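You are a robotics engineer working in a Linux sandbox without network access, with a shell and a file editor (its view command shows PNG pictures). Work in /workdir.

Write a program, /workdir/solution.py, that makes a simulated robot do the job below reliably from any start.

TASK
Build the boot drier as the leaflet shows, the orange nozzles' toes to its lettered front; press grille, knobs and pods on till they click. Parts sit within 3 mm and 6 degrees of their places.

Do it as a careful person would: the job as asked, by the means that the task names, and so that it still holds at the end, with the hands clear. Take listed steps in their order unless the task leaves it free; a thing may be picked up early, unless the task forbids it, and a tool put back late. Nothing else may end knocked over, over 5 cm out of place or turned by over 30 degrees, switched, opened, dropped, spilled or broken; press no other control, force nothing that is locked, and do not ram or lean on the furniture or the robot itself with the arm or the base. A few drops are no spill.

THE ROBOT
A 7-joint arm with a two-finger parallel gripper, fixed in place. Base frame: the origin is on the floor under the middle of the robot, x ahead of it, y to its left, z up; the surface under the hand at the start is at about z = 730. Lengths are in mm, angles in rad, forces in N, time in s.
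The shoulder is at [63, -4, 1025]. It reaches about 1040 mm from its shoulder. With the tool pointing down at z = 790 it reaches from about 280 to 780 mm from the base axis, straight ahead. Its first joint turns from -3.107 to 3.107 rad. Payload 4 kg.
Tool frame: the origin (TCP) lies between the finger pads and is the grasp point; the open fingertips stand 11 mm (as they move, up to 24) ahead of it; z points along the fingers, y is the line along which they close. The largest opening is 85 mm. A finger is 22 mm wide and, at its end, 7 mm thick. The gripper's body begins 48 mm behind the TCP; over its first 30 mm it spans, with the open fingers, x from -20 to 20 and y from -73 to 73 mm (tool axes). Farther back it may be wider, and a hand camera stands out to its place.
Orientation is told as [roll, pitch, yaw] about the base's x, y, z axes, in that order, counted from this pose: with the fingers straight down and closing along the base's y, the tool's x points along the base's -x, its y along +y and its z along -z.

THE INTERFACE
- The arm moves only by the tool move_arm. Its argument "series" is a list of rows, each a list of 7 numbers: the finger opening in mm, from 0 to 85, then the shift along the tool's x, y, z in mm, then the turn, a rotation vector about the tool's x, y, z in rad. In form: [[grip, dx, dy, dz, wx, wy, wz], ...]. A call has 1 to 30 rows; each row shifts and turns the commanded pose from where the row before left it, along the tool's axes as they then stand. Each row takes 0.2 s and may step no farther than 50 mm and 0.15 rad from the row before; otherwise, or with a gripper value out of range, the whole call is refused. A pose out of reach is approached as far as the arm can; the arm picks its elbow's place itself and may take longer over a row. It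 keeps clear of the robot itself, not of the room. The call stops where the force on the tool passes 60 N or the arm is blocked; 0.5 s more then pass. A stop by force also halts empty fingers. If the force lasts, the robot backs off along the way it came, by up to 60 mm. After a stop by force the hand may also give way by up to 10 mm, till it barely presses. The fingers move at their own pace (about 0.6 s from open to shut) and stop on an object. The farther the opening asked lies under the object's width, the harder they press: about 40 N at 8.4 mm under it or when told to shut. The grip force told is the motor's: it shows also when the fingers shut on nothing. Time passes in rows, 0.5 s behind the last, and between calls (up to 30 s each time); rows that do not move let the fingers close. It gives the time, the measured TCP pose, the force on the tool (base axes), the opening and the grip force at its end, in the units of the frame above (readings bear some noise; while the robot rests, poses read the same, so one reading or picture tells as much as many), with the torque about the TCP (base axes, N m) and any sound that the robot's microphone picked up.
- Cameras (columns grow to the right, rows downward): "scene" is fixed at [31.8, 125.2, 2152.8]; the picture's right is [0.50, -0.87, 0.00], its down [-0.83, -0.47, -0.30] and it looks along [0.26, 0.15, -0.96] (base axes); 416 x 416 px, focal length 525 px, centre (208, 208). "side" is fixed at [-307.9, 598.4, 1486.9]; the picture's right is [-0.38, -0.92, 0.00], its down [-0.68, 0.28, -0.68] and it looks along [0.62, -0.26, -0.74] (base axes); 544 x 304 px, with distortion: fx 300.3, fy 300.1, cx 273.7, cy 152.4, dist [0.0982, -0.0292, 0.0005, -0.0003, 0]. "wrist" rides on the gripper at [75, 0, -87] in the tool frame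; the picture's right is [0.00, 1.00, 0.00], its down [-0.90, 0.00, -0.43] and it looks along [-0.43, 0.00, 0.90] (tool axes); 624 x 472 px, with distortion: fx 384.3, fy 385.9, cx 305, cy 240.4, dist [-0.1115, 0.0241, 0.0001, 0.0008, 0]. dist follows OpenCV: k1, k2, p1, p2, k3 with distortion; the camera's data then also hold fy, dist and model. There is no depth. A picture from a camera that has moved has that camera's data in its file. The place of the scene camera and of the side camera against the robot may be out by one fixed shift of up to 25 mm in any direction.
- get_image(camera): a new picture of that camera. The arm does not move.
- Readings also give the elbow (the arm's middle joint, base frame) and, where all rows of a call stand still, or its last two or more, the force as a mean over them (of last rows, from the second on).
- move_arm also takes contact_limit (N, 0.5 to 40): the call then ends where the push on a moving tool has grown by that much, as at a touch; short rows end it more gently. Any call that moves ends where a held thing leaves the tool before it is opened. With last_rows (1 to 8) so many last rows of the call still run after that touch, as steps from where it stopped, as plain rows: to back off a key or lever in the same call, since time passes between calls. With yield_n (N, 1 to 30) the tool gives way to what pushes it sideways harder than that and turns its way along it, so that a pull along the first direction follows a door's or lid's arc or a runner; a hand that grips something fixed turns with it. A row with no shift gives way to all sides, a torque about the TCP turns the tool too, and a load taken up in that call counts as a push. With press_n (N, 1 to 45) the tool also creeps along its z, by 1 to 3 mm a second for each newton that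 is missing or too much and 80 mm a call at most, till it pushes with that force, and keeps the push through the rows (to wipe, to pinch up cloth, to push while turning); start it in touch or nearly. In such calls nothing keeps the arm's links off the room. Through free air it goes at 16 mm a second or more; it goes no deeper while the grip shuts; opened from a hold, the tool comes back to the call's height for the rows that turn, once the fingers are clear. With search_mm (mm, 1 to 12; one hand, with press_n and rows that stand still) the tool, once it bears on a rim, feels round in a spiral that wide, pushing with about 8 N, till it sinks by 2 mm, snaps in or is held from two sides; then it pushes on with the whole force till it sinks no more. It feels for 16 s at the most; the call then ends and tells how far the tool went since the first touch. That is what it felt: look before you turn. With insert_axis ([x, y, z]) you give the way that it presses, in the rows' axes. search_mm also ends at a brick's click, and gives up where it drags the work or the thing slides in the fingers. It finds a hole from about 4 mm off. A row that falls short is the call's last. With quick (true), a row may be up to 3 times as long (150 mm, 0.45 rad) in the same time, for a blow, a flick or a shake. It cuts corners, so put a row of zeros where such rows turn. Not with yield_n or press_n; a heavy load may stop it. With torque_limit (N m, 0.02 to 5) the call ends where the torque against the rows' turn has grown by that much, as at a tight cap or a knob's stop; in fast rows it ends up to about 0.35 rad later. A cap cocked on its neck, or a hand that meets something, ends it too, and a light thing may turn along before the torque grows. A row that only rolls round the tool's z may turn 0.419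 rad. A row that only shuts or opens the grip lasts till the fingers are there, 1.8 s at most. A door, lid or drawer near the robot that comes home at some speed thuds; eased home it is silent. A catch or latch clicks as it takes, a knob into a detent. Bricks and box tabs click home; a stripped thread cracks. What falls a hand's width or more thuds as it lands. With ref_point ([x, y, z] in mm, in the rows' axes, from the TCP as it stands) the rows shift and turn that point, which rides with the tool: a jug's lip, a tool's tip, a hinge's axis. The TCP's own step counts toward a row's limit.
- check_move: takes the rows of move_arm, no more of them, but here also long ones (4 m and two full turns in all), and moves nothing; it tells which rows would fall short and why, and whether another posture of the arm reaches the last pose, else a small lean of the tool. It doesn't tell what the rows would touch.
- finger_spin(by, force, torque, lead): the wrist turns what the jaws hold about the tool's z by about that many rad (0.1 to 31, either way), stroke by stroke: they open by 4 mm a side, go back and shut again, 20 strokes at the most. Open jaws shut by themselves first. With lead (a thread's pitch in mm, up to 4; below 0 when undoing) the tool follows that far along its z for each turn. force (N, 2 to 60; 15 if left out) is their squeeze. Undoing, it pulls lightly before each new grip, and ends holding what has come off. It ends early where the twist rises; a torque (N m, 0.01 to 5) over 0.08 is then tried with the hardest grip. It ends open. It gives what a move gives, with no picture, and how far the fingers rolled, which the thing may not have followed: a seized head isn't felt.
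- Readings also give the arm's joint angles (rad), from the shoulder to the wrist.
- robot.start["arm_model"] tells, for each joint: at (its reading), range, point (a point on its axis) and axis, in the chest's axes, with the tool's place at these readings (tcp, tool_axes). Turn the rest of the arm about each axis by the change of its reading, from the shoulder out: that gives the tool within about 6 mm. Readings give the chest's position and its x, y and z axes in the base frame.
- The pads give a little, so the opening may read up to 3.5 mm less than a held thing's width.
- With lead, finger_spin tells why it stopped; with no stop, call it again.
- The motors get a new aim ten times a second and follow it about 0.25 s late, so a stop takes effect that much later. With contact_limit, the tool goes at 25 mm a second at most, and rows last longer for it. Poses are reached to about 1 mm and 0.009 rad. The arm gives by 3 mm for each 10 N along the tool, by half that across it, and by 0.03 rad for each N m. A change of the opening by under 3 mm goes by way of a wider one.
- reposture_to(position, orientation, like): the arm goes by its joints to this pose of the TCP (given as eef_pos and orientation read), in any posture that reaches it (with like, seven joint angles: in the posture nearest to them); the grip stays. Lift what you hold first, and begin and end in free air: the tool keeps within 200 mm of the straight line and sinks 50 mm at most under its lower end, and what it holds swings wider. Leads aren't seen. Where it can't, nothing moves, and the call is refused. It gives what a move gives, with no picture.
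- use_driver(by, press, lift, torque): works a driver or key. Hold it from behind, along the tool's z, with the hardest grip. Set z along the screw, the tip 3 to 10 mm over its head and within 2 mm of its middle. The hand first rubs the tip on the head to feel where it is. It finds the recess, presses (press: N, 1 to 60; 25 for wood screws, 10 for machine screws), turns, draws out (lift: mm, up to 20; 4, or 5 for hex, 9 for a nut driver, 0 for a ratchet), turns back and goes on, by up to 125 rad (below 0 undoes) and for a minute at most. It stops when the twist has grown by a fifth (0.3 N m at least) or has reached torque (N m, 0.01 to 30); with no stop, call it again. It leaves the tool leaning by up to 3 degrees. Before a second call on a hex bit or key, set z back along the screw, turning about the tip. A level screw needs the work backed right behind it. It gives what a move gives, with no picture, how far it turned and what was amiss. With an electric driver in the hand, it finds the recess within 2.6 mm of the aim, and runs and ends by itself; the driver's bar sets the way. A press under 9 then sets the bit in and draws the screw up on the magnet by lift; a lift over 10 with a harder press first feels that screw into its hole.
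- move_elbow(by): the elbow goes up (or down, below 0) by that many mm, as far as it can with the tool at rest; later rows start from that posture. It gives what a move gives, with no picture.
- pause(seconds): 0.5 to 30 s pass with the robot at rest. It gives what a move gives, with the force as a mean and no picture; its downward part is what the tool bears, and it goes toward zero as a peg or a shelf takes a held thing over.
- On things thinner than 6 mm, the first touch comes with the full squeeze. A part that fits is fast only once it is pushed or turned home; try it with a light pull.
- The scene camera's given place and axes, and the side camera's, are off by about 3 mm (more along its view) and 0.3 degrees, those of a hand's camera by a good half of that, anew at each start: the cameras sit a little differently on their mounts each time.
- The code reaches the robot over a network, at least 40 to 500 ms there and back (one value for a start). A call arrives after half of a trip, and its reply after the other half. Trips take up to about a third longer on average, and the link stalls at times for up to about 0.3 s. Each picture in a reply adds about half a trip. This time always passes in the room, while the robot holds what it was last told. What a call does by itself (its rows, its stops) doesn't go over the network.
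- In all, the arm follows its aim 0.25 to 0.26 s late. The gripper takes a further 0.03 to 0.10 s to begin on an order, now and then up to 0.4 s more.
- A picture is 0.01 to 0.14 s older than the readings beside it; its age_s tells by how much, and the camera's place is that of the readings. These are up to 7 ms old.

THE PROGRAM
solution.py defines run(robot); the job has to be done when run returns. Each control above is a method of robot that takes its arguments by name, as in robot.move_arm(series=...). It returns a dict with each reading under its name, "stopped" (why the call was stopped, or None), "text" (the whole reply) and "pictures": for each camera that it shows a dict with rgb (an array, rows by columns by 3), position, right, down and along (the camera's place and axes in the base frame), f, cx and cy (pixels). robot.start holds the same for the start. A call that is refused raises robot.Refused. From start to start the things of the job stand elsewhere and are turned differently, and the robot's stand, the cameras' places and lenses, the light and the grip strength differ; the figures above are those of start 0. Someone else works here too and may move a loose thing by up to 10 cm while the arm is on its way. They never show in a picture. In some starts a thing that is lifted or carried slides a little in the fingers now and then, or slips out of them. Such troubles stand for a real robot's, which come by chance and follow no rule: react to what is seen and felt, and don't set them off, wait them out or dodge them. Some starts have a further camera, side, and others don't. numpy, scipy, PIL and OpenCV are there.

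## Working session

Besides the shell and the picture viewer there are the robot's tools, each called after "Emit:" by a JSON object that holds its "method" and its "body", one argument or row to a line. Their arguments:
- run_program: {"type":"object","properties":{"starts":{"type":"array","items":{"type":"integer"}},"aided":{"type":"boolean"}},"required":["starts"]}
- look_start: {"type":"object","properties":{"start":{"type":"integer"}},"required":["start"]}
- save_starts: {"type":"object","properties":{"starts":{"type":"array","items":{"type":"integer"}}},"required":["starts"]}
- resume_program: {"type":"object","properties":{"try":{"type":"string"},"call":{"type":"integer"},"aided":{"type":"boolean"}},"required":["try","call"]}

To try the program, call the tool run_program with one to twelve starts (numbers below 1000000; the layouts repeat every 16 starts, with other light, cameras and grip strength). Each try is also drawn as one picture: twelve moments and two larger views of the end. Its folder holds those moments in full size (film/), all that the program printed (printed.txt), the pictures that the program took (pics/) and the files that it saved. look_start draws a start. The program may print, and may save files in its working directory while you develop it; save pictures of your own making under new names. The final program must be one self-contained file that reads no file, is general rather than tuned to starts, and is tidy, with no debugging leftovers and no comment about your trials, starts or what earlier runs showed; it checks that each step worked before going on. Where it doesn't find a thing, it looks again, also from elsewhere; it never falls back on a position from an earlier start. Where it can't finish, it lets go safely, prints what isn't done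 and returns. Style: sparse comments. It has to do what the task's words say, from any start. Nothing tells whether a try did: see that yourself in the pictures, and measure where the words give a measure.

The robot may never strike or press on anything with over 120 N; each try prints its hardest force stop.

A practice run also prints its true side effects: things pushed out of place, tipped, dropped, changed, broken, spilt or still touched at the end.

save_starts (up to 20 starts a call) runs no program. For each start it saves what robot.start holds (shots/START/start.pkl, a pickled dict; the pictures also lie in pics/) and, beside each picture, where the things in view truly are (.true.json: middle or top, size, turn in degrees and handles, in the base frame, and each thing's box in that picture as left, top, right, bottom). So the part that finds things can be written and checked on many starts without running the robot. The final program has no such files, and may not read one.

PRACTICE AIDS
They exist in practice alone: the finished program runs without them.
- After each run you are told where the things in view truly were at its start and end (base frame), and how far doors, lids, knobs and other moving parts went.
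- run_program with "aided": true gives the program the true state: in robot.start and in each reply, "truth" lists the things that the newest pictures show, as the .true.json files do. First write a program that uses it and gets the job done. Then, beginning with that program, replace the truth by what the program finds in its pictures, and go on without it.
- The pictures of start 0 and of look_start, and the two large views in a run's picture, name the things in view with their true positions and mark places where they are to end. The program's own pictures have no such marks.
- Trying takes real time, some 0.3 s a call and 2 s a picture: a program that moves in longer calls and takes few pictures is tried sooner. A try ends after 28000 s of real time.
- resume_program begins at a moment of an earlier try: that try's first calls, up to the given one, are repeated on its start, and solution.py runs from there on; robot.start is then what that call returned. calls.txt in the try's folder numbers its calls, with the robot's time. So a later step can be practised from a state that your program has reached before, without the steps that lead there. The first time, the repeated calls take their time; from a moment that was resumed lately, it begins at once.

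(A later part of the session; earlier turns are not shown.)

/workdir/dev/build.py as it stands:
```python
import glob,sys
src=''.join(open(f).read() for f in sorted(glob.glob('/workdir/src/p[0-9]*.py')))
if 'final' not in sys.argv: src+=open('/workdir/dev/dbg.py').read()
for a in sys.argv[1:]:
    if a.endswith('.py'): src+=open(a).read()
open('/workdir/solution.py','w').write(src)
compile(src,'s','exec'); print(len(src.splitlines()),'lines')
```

```bash
cd /workdir; ls; ls src dev runs; wc -l src/*
```

```text
dev
pics
runs
shots
solution.py
src
src_011
src_012
src_014
src_015
src_024
start0
v
dev:
base0.pkl
bases.pkl
build.py
data.py
dbg.py
ed.py
found16.pkl
found17.pkl
found18.pkl
found19.pkl
found20.pkl
found21.pkl
found22.pkl
found23.pkl
found24.pkl
found25.pkl
found26.pkl
found27.pkl
found28.pkl
found29.pkl
found30.pkl
found31.pkl
gold.pkl
gold.py
h.py
lib0.py
mkw.py
o1.txt
o2.txt
old_survey.py
sim.py
sim_out.txt
sol.py
t1.py
t10.py
t11.py
t12.py
t13.py
t14.py
t15.py
t16.py
t17.py
t18.py
t19.py
t2.py
t20.py
t21.py
t22.py
t23.py
t24.py
t25.py
t26.py
t27.py
t28.py
t29.py
t3.py
t30.py
t31.py
t32.py
t33.py
t34.py
t35.py
t4.py
t40.py
t41.py
t42.py
t43.py
t44.py
t45.py
t46.py
t5.py
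t50.py
t51.py
t52.py
t53.py
t54.py
t55.py
t56.py
t6.py
t7.py
t8.py
t9.py
vis0.py
worlds.pkl
x_drop.py
x_exp.py
x_probe.py
x_servo.py

runs:
002_start8
003_start0
004_start0
005_start0
006_start0
007_start16
007_start17
007_start18
007_start19
008_start20
008_start21
008_start22
008_start23
008_start24
008_start25
008_start26
008_start27
008_start28
008_start29
008_start30
008_start31
009_start0
009_start2
009_start4
009_start6
010_start0
011_start13
011_start2
011_start3
012_start0
012_start1
012_start10
012_start15
012_start5
012_start7
013_start3
014_start32
014_start33
014_start34
014_start35
014_start36
014_start37
015_start38
015_start39
015_start40
015_start41
015_start42
015_start43
015_start44
015_start45
015_start46
015_start47
016_start46
017_start46
018_start46
019_start46
023_start46
024_start100
024_start101
024_start102
024_start103
024_start104
024_start105
024_start106
024_start107

src:
p1_shapes.py
p2_vision.py
p3_find.py
p4_move.py
p5_plan.py
p6_job.py
  244 src/p1_shapes.py
  293 src/p2_vision.py
  386 src/p3_find.py
  185 src/p4_move.py
  306 src/p5_plan.py
  437 src/p6_job.py
 1851 total
```

```bash
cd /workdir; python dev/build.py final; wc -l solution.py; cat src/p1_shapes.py
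```

```text
1851 lines
1851 solution.py
"""Builds the boot drier: surveys the table with the wrist camera, then picks, fits and checks each part."""
import collections
import contextlib
import copy
import functools
import itertools

import cv2
import numpy as np
from scipy import ndimage
from scipy.spatial.transform import Rotation

X, Y, Z = np.eye(3)
TAU = 2 * np.pi


def turn(vector):
    return Rotation.from_rotvec(vector).as_matrix()


def rotvec(R):
    return Rotation.from_matrix(R).as_rotvec()


def norm(v):
    return np.linalg.norm(v, axis=-1)


def cross(a, b):
    return a[..., [1, 2, 0]] * b[..., [2, 0, 1]] - a[..., [2, 0, 1]] * b[..., [1, 2, 0]]


def angle(a, b):
    return np.arctan2(norm(cross(a, b)), (a * b).sum(-1))


def wrap(a):
    return (a + np.pi) % TAU - np.pi


def joined(records):
    return [np.concatenate(column) for column in zip(*records)]


def grid(*axes):
    return np.stack(np.meshgrid(*axes, indexing='ij'), -1).reshape(-1, len(axes)).astype(float)


# ---------------------------------------------------------------- shapes

CIRCLE = np.array([[np.cos(a), np.sin(a), 0] for a in np.arange(48) * TAU / 48])


def ring(r, z, at=(0, 0)):
    return CIRCLE * r + [at[0], at[1], z]


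def lathe(*profile, at=(0, 0)):
    return np.vstack([ring(r, z, at) for r, z in profile])


def cylinder(r, z0, z1, at=(0, 0)):
    """A solid is (middle, half sizes, radius): a box whose upright edges are rounded."""
    return np.array([at[0], at[1], (z0 + z1) / 2]), np.array([0, 0, (z1 - z0) / 2]), r


def box(x0, x1, y0, y1, z0, z1, r=0.0):
    low, high = np.array([x0, y0, z0], float), np.array([x1, y1, z1], float)
    return (low + high) / 2, (high - low) / 2 - [r, r, 0], r


class Shape:
    """Convex pieces give the silhouette, marks are (curve, side it shows to[, rim it shows through])."""

    def __init__(self, pieces, solids, marks=(), colour='stud'):
        self.pieces, self.solids, self.marks, self.colour = pieces, solids, list(marks), colour
        self.imprint = None


class Kind(Shape):
    """A part with its foot at the origin.

    grips: (height on the axis, width, reach of the fingertips past that point), the best first.
    rings: (height, dark radii, light radii) of the pattern that tells one end from the other.
    droop: how far its axis dips when it lies.
    """

    def __init__(self, name, colour, pieces, solids, marks, grips, clicks=False, round_=True, rings=None, droop=0.0):
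        super().__init__(pieces, solids, marks, colour)
        self.name, self.grips, self.clicks, self.round, self.rings = name, grips, clicks, round_, rings
        self.lying = np.pi / 2 + droop
        self.height = max(p[:, 2].max() for p in pieces)
        self.radius, self.corners = solids[0][2], np.vstack(pieces)[::4]


def pipe(name, colour, height, sites, droop):
    neck = height - 20
    return Kind(name, colour,
                [lathe((19.5, 0), (19.5, 25)), lathe((17.3, 25), (17.3, neck)),
                 lathe((15.4, neck), (15.4, height - 1.5), (14, height))],
                [cylinder(19.5, 0, 25), cylinder(17.3, 25, neck), cylinder(15.4, neck, height)],
                [(ring(12, height), 1), (ring(16, 0), -1)],
                [(site, 34.6, 12) for site in sites] + [(11, 39, 8), (height - 8, 30.8, 6)], droop=droop)


def knob(name, colour):
    return Kind(name, colour, [lathe((13.8, 0), (13.8, 17), (12.8, 18))], [cylinder(14, 0, 18)],
                [(ring(13, 18), 1), (ring(14, 0), -1)], [(12, 28, 7), (6, 28, 7)], clicks=True,
                rings=(0, [0.5, 1.5], [5.5, 7]))


def boot_head():
    sections = zip([-35.4, -33.1, -26.5, -15, 2.3, 21.5, 39, 50.3, 56.9, 59.4],
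                   [6.5, 11.9, 16, 19, 20.3, 19.9, 18, 14.8, 10.9, 7],
                   [4.5, 10.3, 13.6, 14.6, 13.8, 12.3, 9.6, 7.1, 5, 3.3])
    return np.vstack([np.c_[np.full(48, x), CIRCLE[:, 0] * w, 51.9 + 0.1 * x + CIRCLE[:, 1] * h]
                      for x, w, h in sections])


BLUE_KNOB, RED_KNOB = knob('blue knob', 'blue'), knob('red knob', 'red')
FILTER = Kind('filter', 'yellow', [lathe((17.4, 0), (18.2, 1), (18.2, 17), (17.4, 18))], [cylinder(18.2, 0, 18)],
              [(ring(17.7, 17.7), 1), (ring(17.7, 0.3), -1)], [(15, 36, 4), (9, 36, 4)])
POD = Kind('pod', 'purple', [lathe((10, 0), (11, 1), (11, 31), (10, 32))], [cylinder(11, 0, 32)],
           [(ring(10.4, 31.3), 1), (ring(10.4, 0.7), -1)], [(22, 22, 5), (10, 22, 5)], clicks=True,
           rings=(32, [2.4, 5.9], [4.2, 8.2]))
GRILLE = Kind('grille', 'pale', [lathe((26, 0), (26, 21), (25, 22))], [cylinder(26, 0, 22)],
              [(ring(25.8, 21), 1), (ring(26, 0), -1)], [(13, 52, 7), (7, 52, 7)], clicks=True,
              rings=(22, [5, 10, 15, 20], [7.5, 12.5, 17.5, 22.5]))
RISER = pipe('riser', 'black', 95, (60, 40), 0.05)
EXTENSION = pipe('extension', 'grey', 75, (42,), 0.1)
CUP = Kind('cup', 'sky', [lathe((29, 0), (29, 16))], [cylinder(29, 0, 16)],
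           [(ring(29, 16), 1), (ring(26.1, 16), 1), (ring(18, 3), 1, ring(26.1, 16)), (ring(29, 0), -1),
            (ring(18, 0), -1)], [(12, 58, 6), (4, 58, 6)])
CONE = Kind('cone', 'pale', [lathe((19.5, 0), (19.5, 25)), lathe((18.4, 25), (10, 76), (7.3, 79), (3, 82))],
            [cylinder(19.5, 0, 25), cylinder(18.4, 25, 45), cylinder(15, 45, 65), cylinder(12, 65, 82)],
            [], [(20, 39, 6), (10, 39, 6)], droop=0.175)
BOOT = Kind('boot', 'orange', [lathe((19.5, 0), (19.5, 25)), lathe((17.1, 25), (17.1, 48)), boot_head()],
            [cylinder(19.5, 0, 25), cylinder(17.1, 25, 45), box(-32, 26, -14, 14, 38, 47, 13),
             box(-35, 34, -20, 20, 47, 66, 19), box(10, 60, -17, 17, 48, 66, 16)],
            [], [(52, 40, 12), (14, 39, 8), (9, 39, 4)], round_=False)

# The base's frame: origin on its top in the middle of the filter ring, the lettered front toward -y.
FRONT, REAR = [(-135, -45), (135, -45)], [(-70, 48), (70, 48)]
SOCKETS, HEAT, TIME = [(-145, 55), (145, 55)], (-48, -58), (48, -58)
BASE_HEIGHT, TRAY_HEIGHT, TABLE_Z = 55, 12, 730
# Studs as (radius, height, radius of the top, bore, place).
STUDS = ([(15.2, 19, 13.3, 12, at) for at in FRONT + REAR] + [(15.6, 10.8, 14.4, 11.3, at) for at in SOCKETS]
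         + [(22, 8.4, 21, 19, (0, 0))])
BASE = Shape([lathe((r, -0.6), (r, h + 1.5 * (top - r)), (top, h), at=at) for r, h, top, _, at in STUDS],
             [box(-175, 175, -85, 85, -BASE_HEIGHT, 0), cylinder(3, 0, 12, HEAT), cylinder(3, 0, 12, TIME)]
             + [cylinder(r, 0, h + 0.8, at) for r, h, _, _, at in STUDS],
             [(ring(bore, h, at), 1) for _, h, _, bore, at in STUDS])


class Body:
    """A shape at a pose."""

    def __init__(self, shape, p, R=np.eye(3)):
        self.shape, self.p, self.R = shape, np.array(p, float), np.array(R, float)
        self.score, self.examined = 0.0, False

    def world(self, points):
        return np.asarray(points) @ self.R.T + self.p

    def local(self, points):
        return (points - self.p) @ self.R

    def carried(self, p, R):
        """This body, given in a frame, with that frame at a pose."""
        return Body(self.shape, p + R @ self.p, R @ self.R)

    def seen_from(self, p, R):
        return Body(self.shape, (self.p - p) @ R, R.T @ self.R)

    def holder(self, hold):
        """The pose of the frame in which this body has the pose of hold."""
        R = self.R @ hold.R.T
        return self.p - R @ hold.p, R

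    @property
    def middle(self):
        return self.world(Z * self.shape.height / 2)

    @property
    def lean(self):
        return angle(self.R[:, 2], Z)

    def distance(self, points):
        (x, y, z), best = np.moveaxis(self.local(points), -1, 0).copy(), np.inf
        for middle, half, r in self.shape.solids:
            dx, dy, dz = (np.abs(value - centre) - size for value, centre, size in zip((x, y, z), middle, half))
            side = np.sqrt(np.maximum(dx, 0) ** 2 + np.maximum(dy, 0) ** 2) + np.minimum(np.maximum(dx, dy), 0) - r
            outside = np.sqrt(np.maximum(side, 0) ** 2 + np.maximum(dz, 0) ** 2)
            best = np.minimum(best, outside + np.minimum(np.maximum(side, dz), 0))
        return best


def distance(bodies, points):
    best = np.full(points.shape[:-1], 1e3)
    for body in bodies:
        best = np.minimum(best, body.distance(points))
    return best


# ---------------------------------------------------------------- the hand

DOWN = np.diag([-1.0, 1.0, -1.0])
CAMERA, SIGHT = np.array([75, 0, -86.6]), turn(Y * -0.4455) @ Z
CAMERA_AXES = np.array([Y, cross(SIGHT, Y), SIGHT])
# The light strips on the sides of the fully open fingers.
STRIPS = Shape([grid([11], [side * 44, side * 49], [-26.7, 6.9]) for side in (-1, 1)], [], colour='steel')


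def tip_ahead(opening):
    return 24.6 - 57.15 + np.sqrt(57.15 ** 2 - (opening / 2 - 5) ** 2)


def finger_sections(opening):
    """The convex pieces of one finger as (half width along x, outline in the tool's y and z)."""
    y, z = opening / 2, tip_ahead(opening)
    return [(11, np.array([(y, z), (y + 7, z), (y + 13, z - 18), (y + 15, z - 38), (y, z - 38)])),
            (14, np.array([(y + 4, z - 34), (y + 16, z - 34), (y + 31, z - 48), (y + 31, z - 58), (y + 4, z - 50)])),
            (20, np.array([(y + 31, z - 46), (y + 19, z - 46), (8, -72), (8, -90), (66, -90)]))]


def finger_pieces(opening):
    return [np.array([(sx * half, sy * y, z) for y, z in section for sx in (-1, 1)])
            for half, section in finger_sections(opening) for sy in (-1, 1)]


@functools.lru_cache(maxsize=None)
def hand_points(opening, width):
    """Points on the hand and wrist at an opening; the tips stand as far ahead as they will on that width."""
    points = [grid(np.linspace(-20, 20, 5), np.linspace(-20, 20, 5), [-48]),
              grid([52, 76, 100], np.linspace(-44, 44, 5), [-76, -122])]
    points += [ring(r, z)[::4] for r, z in [(38, -75), (38, -110)] + [(48, z) for z in range(-150, -380, -45)]]
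    for (half, section), step in zip(finger_sections(opening), (7, 12, 18)):
        rim = np.vstack([np.linspace(a, b, int(norm(b - a) / step) + 1, endpoint=False)
                         for a, b in zip(section, np.roll(section, -1, 0))])
        rim[:, 1] += tip_ahead(width) - tip_ahead(opening)
        for x, side in grid(np.linspace(-half, half, 5 if step == 7 else 3), [-1, 1]):
            points.append(np.c_[np.full(len(rim), x), rim * [side, 1]])
    return np.vstack(points)
```

```bash
cd /workdir; cat src/p4_move.py src/p5_plan.py
```

```text
# ---------------------------------------------------------------- moving

UPPER_ARM, FOREARM, WRIST = 420.8, 314.3, 310.0


class Trouble(Exception):
    pass


class Arm:
    def __init__(self, robot):
        self.robot, self.grip, self.width, self.heard = robot, 85.0, None, ''
        self.bias, self.sightings = np.zeros(3), 0
        joints = np.array(robot.start['arm_model']['point'])
        self.shoulder = np.array([*joints[0, :2], joints[1, 2]]) + robot.start['chest position']
        self.read(robot.start)

    def read(self, reply):
        self.p = self.bias + reply['eef_pos']
        self.R = Rotation.from_euler('xyz', reply['orientation']).as_matrix() @ DOWN
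        self.opening, self.roll = reply['opening'], reply['joint angles'][6] + np.pi
        self.reply, self.stopped = reply, reply['stopped']
        self.heard += str(reply.get('heard', ''))

    def agree(self, p):
        """Learns the offset between the readings and the tool's place as the camera's data give it."""
        self.sightings += 1
        change = (p - self.p) / min(self.sightings, 6)
        self.bias, self.p = self.bias + change, self.p + change

    def rest(self):
        self.read(self.robot.pause(seconds=0.5))
        self.check_hold()

    def azimuth(self, p):
        return np.arctan2(p[1] - self.shoulder[1], p[0] - self.shoulder[0])

    def posture(self, p, R):
        """With the elbow up: the wrist's distance and bend, the forearm's twist, the hand's roll, the elbow's lead."""
        wrist = p - WRIST * R[:, 2] - self.shoulder
        reach, out = norm(wrist), wrist * [1, 1, 0] / norm(wrist[:2])
        slope = angle(Z, wrist) + np.arccos(np.clip((reach ** 2 + FOREARM ** 2 - UPPER_ARM ** 2)
                                                    / (2 * reach * FOREARM), -1, 1))
        forearm = out * np.sin(slope) + Z * np.cos(slope)
        hinge = cross(forearm, R[:, 2])
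        roll = np.arctan2(cross(R[:, 1], hinge) @ R[:, 2], hinge @ R[:, 1]) % TAU
        return reach, angle(forearm, R[:, 2]), angle(cross(Z, out), hinge), roll, (wrist - FOREARM * forearm) @ out

    def strain(self, p, R):
        """How awkward a pose is for the arm; infinite where it is out of reach."""
        reach, bend, twist, roll, lead = self.posture(p, R)
        if not (250 < reach < 730 and 0.3 < bend < 1.95 and twist < 1.7 and abs(roll - np.pi) < 2.65):
            return np.inf
        return max(0, reach - 700, 280 - reach, 60 - lead) / 30 + max(0, abs(roll - np.pi) - 2.1) * 2 + 0.3 * twist

    def straighten(self):
        """Raises an elbow that has drifted aside, and brings back a shoulder that has turned over."""
        azimuth = self.azimuth(self.p - WRIST * self.R[:, 2])
        lead, aside, _ = (self.reply['elbow'] - self.shoulder) @ upright(azimuth)
        with contextlib.suppress(self.robot.Refused):
            if lead > 60 and self.reply['joint angles'][1] < 0:
                self.call(self.rows([(self.p + max(0, TABLE_Z + 370 - self.p[2]) * Z, self.R)]))
                self.rest()
                like = [float(q) for q in (azimuth, 0.6, 0, 1.2, 0, 1.4, self.posture(self.p, self.R)[3] - np.pi)]
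                self.read(self.robot.reposture_to(position=self.reply['eef_pos'],
                                                  orientation=self.reply['orientation'], like=like))
            elif abs(aside) > 125:
                self.read(self.robot.move_elbow(by=200))

    def polar(self, p, R, roll):
        """A pose as azimuth, radius, height, yaw and tilt about the arm's first axis, the yaw nearest to roll."""
        azimuth = self.azimuth(p)
        R = upright(-azimuth) @ R @ DOWN
        axis = cross(Z, R[:, 2])
        tilt = axis / (norm(axis) + 1e-12) * angle(Z, R[:, 2])
        yaw = roll + wrap(rotvec(turn(-tilt) @ R)[2] - roll)
        return np.array([azimuth, norm((p - self.shoulder)[:2]), p[2], yaw, tilt[0], tilt[1]])

    def pose(self, polar):
        """The inverse of polar, drawn in or out to where the wrist reaches."""
        azimuth, radius, z, yaw, *tilt = polar
        R = upright(azimuth) @ turn([*tilt, 0]) @ upright(yaw) @ DOWN
        p = np.array([*(self.shoulder + upright(azimuth) @ X * radius)[:2], z])
        wrist = p - WRIST * R[:, 2] - self.shoulder
        near, far = (np.sqrt(max(limit ** 2 - wrist[2] ** 2, 1)) for limit in (250, 730))
        p[:2] += wrist[:2] * (np.clip(norm(wrist[:2]), near, far) / norm(wrist[:2]) - 1)
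        return p, R

    def arc(self, p, R, stops=((0, 0), (1, 0)), veer=0.0):
        """Poses that swing about the arm's first axis to a goal, by way of stops (share of the way, least height)."""
        a, b = self.polar(self.p, self.R, self.roll), self.polar(p, R, self.posture(p, R)[3])
        marks, poses = [a], []
        for share, level in stops:
            marks.append(a + (b - a) * share + [veer, 0, 0, 0, 0, 0])
            marks[-1][2] = max(level, a[2] if share < 1 else b[2])
        for u, v in zip(marks, marks[1:] + [b]):
            d = v - u
            n = max(norm([d[0] * max(u[1], v[1]), d[1], d[2]]) / 42, (abs(d[0] + d[3]) + norm(d[4:])) / 0.13)
            if n > 0.02:
                poses += [self.pose(w) for w in np.linspace(u, v, int(n) + 2)[1:]] + [self.pose(v)]
        return poses + [(p, R)]

    def rows(self, poses, step=48.0):
        rows, (p0, R0) = [], (self.p, self.R)
        for p, R in poses:
            shift, spin = p - p0, rotvec(R0.T @ R)
            n = int(max(norm(shift) / step, norm(spin) / 0.145)) + 1
            for i in range(n):
                rows.append([float(v) for v in (self.grip, *(shift / n @ R0 @ turn(spin * i / n)), *(spin / n))])
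            p0, R0 = p, R
        return rows

    def call(self, rows, **options):
        try:
            self.read(self.robot.move_arm(series=rows, **options))
        except self.robot.Refused as refusal:
            raise Trouble(refusal)
        if self.width and 'left the tool' in str(self.stopped):
            self.rest()
        self.check_hold()

    def check_hold(self):
        if self.width and self.opening < self.width - 7:
            self.width = None
            raise Trouble('it slipped out of the fingers')

    def follow(self, poses, step=48.0):
        rows = self.rows(poses, step)
        for i in range(0, len(rows), 30):
            self.call(rows[i:i + 30])
            if self.stopped:
                raise Trouble(self.stopped)
        p, R = poses[-1]
        if norm(p - self.p) > 15 or norm(rotvec(self.R.T @ R)) > 0.06:
            raise Trouble('the arm fell short')

    def shift(self, p, step=20.0):
        self.follow([(p, self.R)] * 2, step)

    def feel(self, p, limit, R=None, step=5.0):
        """Goes slowly toward a place and tells whether something was touched on the way."""
        rows = self.rows([(p, self.R if R is None else R)], max(step, norm(p - self.p) / 28))
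        self.call(rows, contact_limit=limit)
        return self.stopped is not None

    def search(self):
        """Feels round on a rim for the way down."""
        self.call([[self.grip] + [0.0] * 6] * 2, press_n=10, search_mm=5, insert_axis=(-self.R[2]).tolist())
        self.feel(self.p - 3 * Z, 4)

    def wipe(self, stroke):
        self.call(self.rows([(self.p, self.R)] * 3 + [(self.p + stroke, self.R)], 4), press_n=6)

    def fingers(self, grip):
        self.grip, self.width = float(grip), None
        self.call([[self.grip] + [0.0] * 6] * 2)


def clearance(points, p, R, bodies):
    """The least distance from the bodies, up to 60 mm, of points that ride with the tool."""
    points = points @ R.T + p
    low, high = points.min(0) - 160, points.max(0) + 160
    near = [b for b in bodies if not isinstance(b.shape, Kind) or ((b.p > low) & (b.p < high)).all()]
    return min(distance(near, points).min(), 60)


def crowding(points, p, R, bodies):
    """A cost for little room about the hand, infinite where it would touch."""
    if clearance(points, p, R, bodies) < 1.5:
        return np.inf
    return (max(0, 9 - clearance(points, p + 6 * Z, R, bodies)) / 3) ** 2


def cheapest(options, extra, patience=400, enough=400):
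    """The option (cost, ...) with the least sum of its cost and extra(*rest), as (sum, result of extra)."""
    best = (np.inf, None)
    for cost, *rest in sorted(options, key=lambda option: option[0])[:patience]:
        if cost >= best[0] - 0.15 or not enough:
            break
        more, result = extra(*rest)
        enough -= int(more < np.inf)
        if cost + more < best[0]:
            best = (cost + more, result)
    return best

# ---------------------------------------------------------------- planning

class Slot:
    """A place in the assembly: the foot's seat in the base's frame and the height at which it first engages."""

    def __init__(self, label, kind, at, seat, mouth, on=None, shoulder=None):
        self.label, self.kind, self.at, self.seat, self.mouth = label, kind, at, seat, mouth
        self.on, self.shoulder = on, shoulder

    def body(self, world):
        p = world.base.world([*self.at, self.seat])
        if self.on in world.placed:
            p[:2] = world.placed[self.on].p[:2]
        return Body(self.kind, p, upright(rotvec(world.base.R)[2] - np.pi / 2))


def leaflet_steps():
    sides = ('left', 'right')
    names = [f'{row} {side}' for row in ('rear', 'front') for side in sides]
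    risers = [Slot(f'{name} riser', RISER, at, 0, 20) for name, at in zip(names, REAR + FRONT)]
    extensions = [Slot(f'{side} extension', EXTENSION, s.at, 75, 95, s) for side, s in zip(sides, risers)]
    return ([Slot('blue knob', BLUE_KNOB, TIME, 0, 12.5), Slot('red knob', RED_KNOB, HEAT, 0, 12.5),
             Slot('filter', FILTER, (0, 0), 0, 9.5)]
            + [Slot(f'{side} pod', POD, at, 0, 12) for side, at in zip(sides, SOCKETS)]
            + [Slot('grille', GRILLE, (0, 0), 0, 18)] + risers
            + [Slot(f'{name} cup', CUP, s.at, 26, 95, s, shoulder=75) for name, s in zip(names, risers)]
            + extensions + [Slot(f'{side} cone', CONE, s.at, 75, 95, s) for side, s in zip(sides, risers[2:])]
            + [Slot(f'{side} boot', BOOT, s.at, 130, 150, s) for side, s in zip(sides, extensions)])


class Grasp:
    """A way to take a part: its pose in the tool's frame, the opening to come with, and where it is to go."""

    def __init__(self, part, hold, width, opening, back):
        self.part, self.hold, self.width, self.opening, self.back = part, hold, width, opening, back
        self.goal, self.direct = None, False

    def pose(self, back=0.0):
        p, R = self.part.holder(self.hold)
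        return p - back * R[:, 2], R


def floor_poses(hold, width, stance):
    """How a held part can be left on a floor at the origin: standing (stance 0), lying (1) or upside down (2).

    Each pose comes with the hand's lean; a round part left aslant rocks onto its foot.
    """
    kind, poses = hold.shape, []
    slant = 0.45 * np.arctan2(2 * kind.radius, kind.height)
    for lean in ([0, slant, -slant][:3 if kind.round else 1], [kind.lying, -kind.lying], [np.pi] * kind.round)[stance]:
        part = Body(kind, np.zeros(3), turn((Y if kind.round else X) * lean))
        part.p -= [*part.middle[:2], part.world(kind.corners)[:, 2].min()]
        p, R = part.holder(hold)
        if R[2, 2] < -0.45 and (hand_points(width, width) @ R[2]).min() + p[2] > 1.5:
            poses.append((np.arccos(min(-R[2, 2], 1)), part))
    return poses


Grip = collections.namedtuple('Grip', 'cost hold width tips leans')


@functools.lru_cache(maxsize=None)
def grips_for(kind):
    """The ways to hold a kind of part, each with the least lean of the hand that leaves it in each stance."""
    ways, grips = [], []
    for rank, grip in enumerate(kind.grips):
        spins = [0] if kind.round else np.arange(24) * TAU / 24 if rank else (0, np.pi)
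        ways += [(2 * (rank > 0), upright(spin) @ turn(Y * tilt), 0, *grip)
                 for spin in spins for tilt in np.arange(48) * TAU / 48]
    if kind.round and kind.height < 76:  # by its two ends, also off its axis
        ways += [(3 + abs(aside) / 4, turn(Y * np.pi / 2) @ upright(side * np.pi / 2), aside, kind.height / 2,
                  kind.height, 4) for side in (-1, 1) for aside in (-6, 0, 6)]
    for cost, R, aside, site, width, depth in ways:
        for less in range(0, depth, 3):
            hold = Body(kind, [aside, 0, tip_ahead(width) - depth + less] - site * (R @ DOWN)[2], (R @ DOWN).T)
            if hold.distance(hand_points(width + 4, width)).min() > 0.5:
                leans = [min([lean for lean, _ in floor_poses(hold, width, stance)], default=np.inf)
                         for stance in range(3)]
                tips = grid([-11, 11], [-width / 2 - 10, width / 2 + 10], [tip_ahead(width)]) - hold.p
                grips.append(Grip(cost + 0.3 * less, hold, width, tips, leans))
    return grips


class Planner:
    HOVER, RELEASE = 14, 14
    TILTS = np.vstack([np.zeros(3), CIRCLE[::6] * 0.22, CIRCLE[::6] * 0.44])

    def __init__(self, arm, world):
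        self.arm, self.world = arm, world

    @staticmethod
    def grips_on(part):
        """The grips that come to a part from above, as (cost, part turned about its axis, grip)."""
        grips, turns = grips_for(part.shape), [part.R]
        if part.shape.round:
            level = part.R.T @ cross(Z, part.R[:, 2])
            first = np.arctan2(-level[0], level[1]) if norm(level) > 0.1 else 0.0
            turns = [part.R @ upright(first + spin) for spin in np.arange(24) * TAU / 24]
        ups = np.einsum('gij,tj->tgi', [grip.hold.R for grip in grips], np.array(turns)[:, 2])
        leans, slopes = np.arccos(np.clip(-ups[..., 2], -1, 1)), np.abs(ups[..., 1])
        tips = np.einsum('tgi,gki->tgk', ups, [grip.tips for grip in grips]).min(2)
        above = tips > (part.shape.corners @ part.R[2]).min() + 1
        parts = [Body(part.shape, part.p, R) for R in turns]
        return [(grips[g].cost + 1.5 * leans[t, g] + 3 * slopes[t, g], parts[t], grips[g])
                for t, g in np.argwhere((leans < 1.07) & (slopes < 0.62) & above)]

    def reach_for(self, part, grip, others):
        """The cost of coming to a grip, with the grasp."""
        (p, R), width = part.holder(grip.hold), grip.width
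        top = max(self.world.tray.p[2] + 103, part.world(part.shape.corners)[:, 2].max() + 22)
        back = np.clip((top - p[2]) / -R[2, 2] + 25, 55, 135)
        cost = max(self.arm.strain(q, R) for q in (p, p - back * R[:, 2], p + 45 * Z))
        best = (np.inf, None)
        for spare, extra in ((6, 2), (10, 0.7), (18, 0)) if cost < np.inf else ():
            opening = min(width + spare, 85)
            points = hand_points(opening, width)
            total = cost + extra + crowding(points, p, R, others)
            if total == np.inf:
                break
            on_the_way = (p - k * R[:, 2] for k in (10, 22, 0.6 * back, back))
            if total < best[0] and all(clearance(points, q, R, others) > 2 and clearance(points, q, R, [part]) > 0.5
                                       for q in on_the_way):
                best = (total, Grasp(part, grip.hold, width, opening, back))
        return best

    def leave_cost(self, goal, hold, width, rise, others):
        p, R = goal.holder(hold)
        cost = max(self.arm.strain(q, R) for q in (p, p + rise * Z, p - 70 * R[:, 2]))
        if cost == np.inf or R[2, 2] > -0.45 or clearance(hand_points(width, width), p, R, others) < 0.8:
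            return np.inf, None
        points = hand_points(min(width + self.RELEASE, 85), width)
        if any(clearance(points, p - back * R[:, 2], R, others) < 3 for back in (35, 70)):
            return np.inf, None
        return cost + crowding(points, p, R, others), goal

    def seat(self, slot, hold, width, others, slack):
        """The best turn of a held part in its slot, if the hand stays higher by slack."""
        seat, hold, options = slot.body(self.world), Body(slot.kind, hold.p + slack * Z, hold.R), []
        for spin in np.arange(16) * TAU / 16 if slot.kind.round else [0]:
            goal = Body(slot.kind, seat.p, upright(spin) @ seat.R)
            p, R = goal.holder(hold)
            options.append((norm((p + R @ CAMERA - self.world.base.p)[:2]) / 200, goal))
        rise = slot.mouth - slot.seat + self.HOVER + 10
        return cheapest(options, lambda goal: self.leave_cost(goal, hold, width, rise, others))

    def free_spots(self, part, others, shun):
        """Roomy places on the tray for a part, each with a cost."""
        tray = self.world.tray
        a, b, _ = tray.shape.solids[0][1] - 50
        spots = tray.world(grid(np.arange(-a, a, 20), np.arange(-b, b, 20), [0]))
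        room = distance([body for body in others if body is not tray and body is not self.world.table], spots + 12 * Z)
        room = np.minimum(room, distance(shun, spots) - 90) - np.hypot(*part.shape.corners[:, :2].T).max()
        cost = np.abs(norm((spots - self.arm.shoulder)[:, :2]) - 470) / 90 + norm(spots - part.p) / 400
        cost, chosen = cost + np.maximum(0, 75 - room) / 14, []
        for i in np.argsort(cost):
            if room[i] > 12 and len(chosen) < 20 and all(norm(spots[i] - spot) > 55 for _, spot in chosen):
                chosen.append((cost[i], spots[i]))
        return chosen

    def onward(self, part, stance, others):
        """The cost of taking a part up so that it can be left in a better stance."""
        options = [option for option in self.grips_on(part) if min(option[2].leans[:stance]) < 0.95]
        return cheapest(options, lambda turned, grip: self.reach_for(turned, grip, others), 40, 3)[0]

    def rest(self, hold, width, spots, stance, others, known):
        """The best pose on a free spot in which to leave a held part for a better grasp; known caches onward."""
        kind, options = hold.shape, []
        for (lean, part), (cost, spot), spin in itertools.product(floor_poses(hold, width, stance), spots,
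                                                                  np.arange(12) * TAU / 12):
            goal, out = part.carried(spot, upright(spin)), upright(self.arm.azimuth(spot)) @ X
            if not stance:
                cost += 2 * goal.lean if kind.round else 2 * max(0, goal.R[:, 0] @ out + 0.3)
            options.append((cost + 2 * lean ** 2, goal))

        def check(goal):
            if distance(others, goal.world(kind.corners) + 16 * Z).min() < 12:
                return np.inf, None
            key = (*goal.p.round(), *goal.R[:, 2 if kind.round else 0].round(1))
            cost = known.get(key, 0) + self.leave_cost(goal, hold, width, 45, others)[0]
            if stance and cost < np.inf and key not in known:
                known[key] = self.onward(goal, stance, others) / 2
                cost += known[key]
            return cost, goal

        return cheapest(options, check, 800, 10)

    def berth(self, hold, width, others):
        """A pose in which to be rid of a held part: in the best stance, else turned as it is."""
        part = hold.carried(self.arm.p, self.arm.R)
        spots = self.free_spots(part, others, [])
        if not spots:
            raise Trouble('there is no room to put it down')
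        part.p = part.p + spots[0][1] - [*part.middle[:2], part.world(part.shape.corners)[:, 2].min()]
        return next(filter(None, (self.rest(hold, width, spots, stance, others, {})[1] for stance in range(3))), part)

    def grasp(self, part, slot, failed=(), shun=()):
        """Plans to take a part straight to its slot, if any, or else to where it can be taken up better."""
        others, known = self.world.bodies(without=part), {}
        grips, spots = self.grips_on(part), self.free_spots(part, others, shun)
        starts, ends = {}, {}

        def whole(i, stance):
            _, turned, grip = grips[i]
            if i not in starts:
                starts[i] = self.reach_for(turned, grip, others)
            cost, grasp = starts[i]
            if grasp is None:
                return np.inf, None
            key = (grip.hold, stance)
            if key not in ends:
                ends[key] = (self.seat(slot, grip.hold, grip.width, others, -1.2 * slot.kind.clicks) if stance is None
                             else self.rest(grip.hold, grip.width, spots, stance, others, known))
            grasp = copy.copy(grasp)
            grasp.goal, grasp.direct = ends[key][1], stance is None
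            p, R = grasp.pose()
            cost += 3 * sum(norm(p - q) < 30 and abs(R[:, 1] @ Q[:, 1]) > 0.9 for q, Q in failed)
            return cost + ends[key][0] + 0.08 * abs(self.arm.posture(p, R)[3] - self.arm.roll), grasp

        best = (np.inf, None)
        for stance, price in [(None, 0)] * bool(slot) + [(0, 9), (1, 20), (2, 31)]:
            if best[0] > price + 4:
                options = []
                for i, (cost, _, grip) in enumerate(grips):
                    tilt = angle(grip.hold.R[:, 2], -Z)
                    if stance is None and tilt < 0.55 and (grip.cost < 2 or not part.shape.clicks):
                        options.append((cost + 2.5 * tilt, i, stance))
                    elif stance is not None and grip.leans[stance] < np.inf:
                        options.append((price + cost + grip.leans[stance] ** 2, i, stance))
                found = cheapest(options, whole, 1500, 150 if stance is None else 20)
                best = found if found[0] < best[0] else best
        return best

    def drag(self, part):
        """Plans to draw a hemmed-in part toward the open with the shut fingers on its top: pose and stroke."""
        others, points, options = self.world.bodies(without=part), hand_points(0, 0), []
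        corners = part.world(part.shape.corners)
        top = corners[corners[:, 2] > corners[:, 2].max() - 2]
        top = np.r_[(top.min(0) + top.max(0))[:2] / 2, corners[:, 2].max()]
        halo = corners[::3, None] + lathe((12, 5), (25, 25), (45, 60))[::4]
        before = (distance(others, halo) < 0).mean()
        for stroke in CIRCLE[::3] * 30:
            room = distance(others, corners + 3 * Z + stroke * np.linspace(0, 1, 4)[:, None, None]).min(1)
            after = (distance(others, halo + stroke) < 0).mean()
            if after < before and room.min() > min(room[0], 1) - 1 and self.world.on_table((top + 3 * stroke)[:2]):
                for tilt, yaw in itertools.product(self.TILTS[:9], np.arange(12) * TAU / 12):
                    R = turn(tilt) @ upright(yaw) @ DOWN
                    cost = 5 * after / before + 3 * norm(tilt) - abs(R[:, 0] @ stroke) / 30
                    cost += abs(part.R[:, 2] @ stroke) / 8  # it rolls more readily than it slides
                    options.append((cost, top - R[:, 2] * tip_ahead(0), R, stroke))

        def check(p, R, stroke):
            stops = [q + rise * Z for q in (p, p + stroke) for rise in (0, 40)]
            cost = max(self.arm.strain(q, R) for q in stops)
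            clear = cost < np.inf and all(clearance(points, q, R, others) > 1.5 for q in stops)
            return cost if clear else np.inf, (p, R, stroke)

        return cheapest(options, check, 1500)[1]

    def vantage(self, target, sight, span):
        """A clear pose from which the camera sees a target from span away, along about that sight."""
        arm, options, points = self.arm, [], hand_points(85, 85)
        bodies, azimuth = self.world.bodies(), arm.azimuth(target)
        for tilt, yaw, extra in itertools.product(self.TILTS, np.arange(1, 12) * TAU / 12, (0, 50)):
            R = upright(azimuth) @ turn(tilt) @ upright(yaw) @ DOWN
            cost = 3 * angle(R @ SIGHT, sight) + 0.4 * norm(tilt) + extra / 70 + 0.1 * abs(yaw - arm.roll)
            options.append((cost, target - R @ (SIGHT * (span + extra) + CAMERA), R))

        def check(p, R):
            cost, line = arm.strain(p, R), np.linspace(target, p + R @ CAMERA, 12)[2:]
            if cost == np.inf or clearance(points, p, R, bodies) < 20 or p[2] < self.world.tray.p[2] + 105:
                return np.inf, None
            return 0.4 * cost + 3 * (distance(bodies, line).min() < 0), (p, R)

        return cheapest(options, check)[1]

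    def route(self, p, R, points, laden):
        """The lowest arc to a pose that keeps the points of hand and load clear; a load is raised late."""
        arm, bodies = self.arm, self.world.bodies()
        low = min(p[2], arm.p[2])
        if norm((p - arm.p)[:2]) > 45 or norm(rotvec(arm.R.T @ R)) > 0.5:
            low = max(low, self.world.tray.p[2] + 108 - min((points @ Q[2]).min() for Q in (R, arm.R)))
        first, last = clearance(points, arm.p, arm.R, bodies), clearance(points, p, R, bodies)

        def lack(poses):
            run = np.cumsum([norm(a[0] - b[0]) + 60 * norm(rotvec(a[1].T @ b[1]))
                             for a, b in zip([(arm.p, arm.R)] + poses, poses)])
            wanted = np.minimum(20, np.minimum(first + 0.2 * run, last + 0.2 * (run[-1] - run)) - 2)
            room = np.array([clearance(points, *pose, bodies) for pose in poses])
            return np.maximum(wanted - room, 0).sum() if (room > np.minimum(wanted, 0)).all() else np.inf

        tried, inward = [], np.sign(arm.azimuth(self.world.tray.p) - arm.azimuth(p))
        for veer, level in itertools.product((0, 0.15 * inward), low + np.arange(0, 300, 25)):
            poses = arm.arc(p, R, [(0, level), (1, level)], veer)
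            tried.append((lack(poses) + 60 * abs(veer), poses))
            if tried[-1][0] == 60 * abs(veer):
                break
        cost, poses = min(tried, key=lambda way: way[0])
        if cost == np.inf:
            raise Trouble('there is no clear way')
        late = laden and cost == 0 and level > max(low, arm.p[2]) + 40
        for share in (0.8, 0.6, 0.4, 0.2) if late else ():
            lower = arm.arc(p, R, [(0, low), (share, low), (share, level), (1, level)])
            if lack(lower) == 0:
                return lower
        return poses
```

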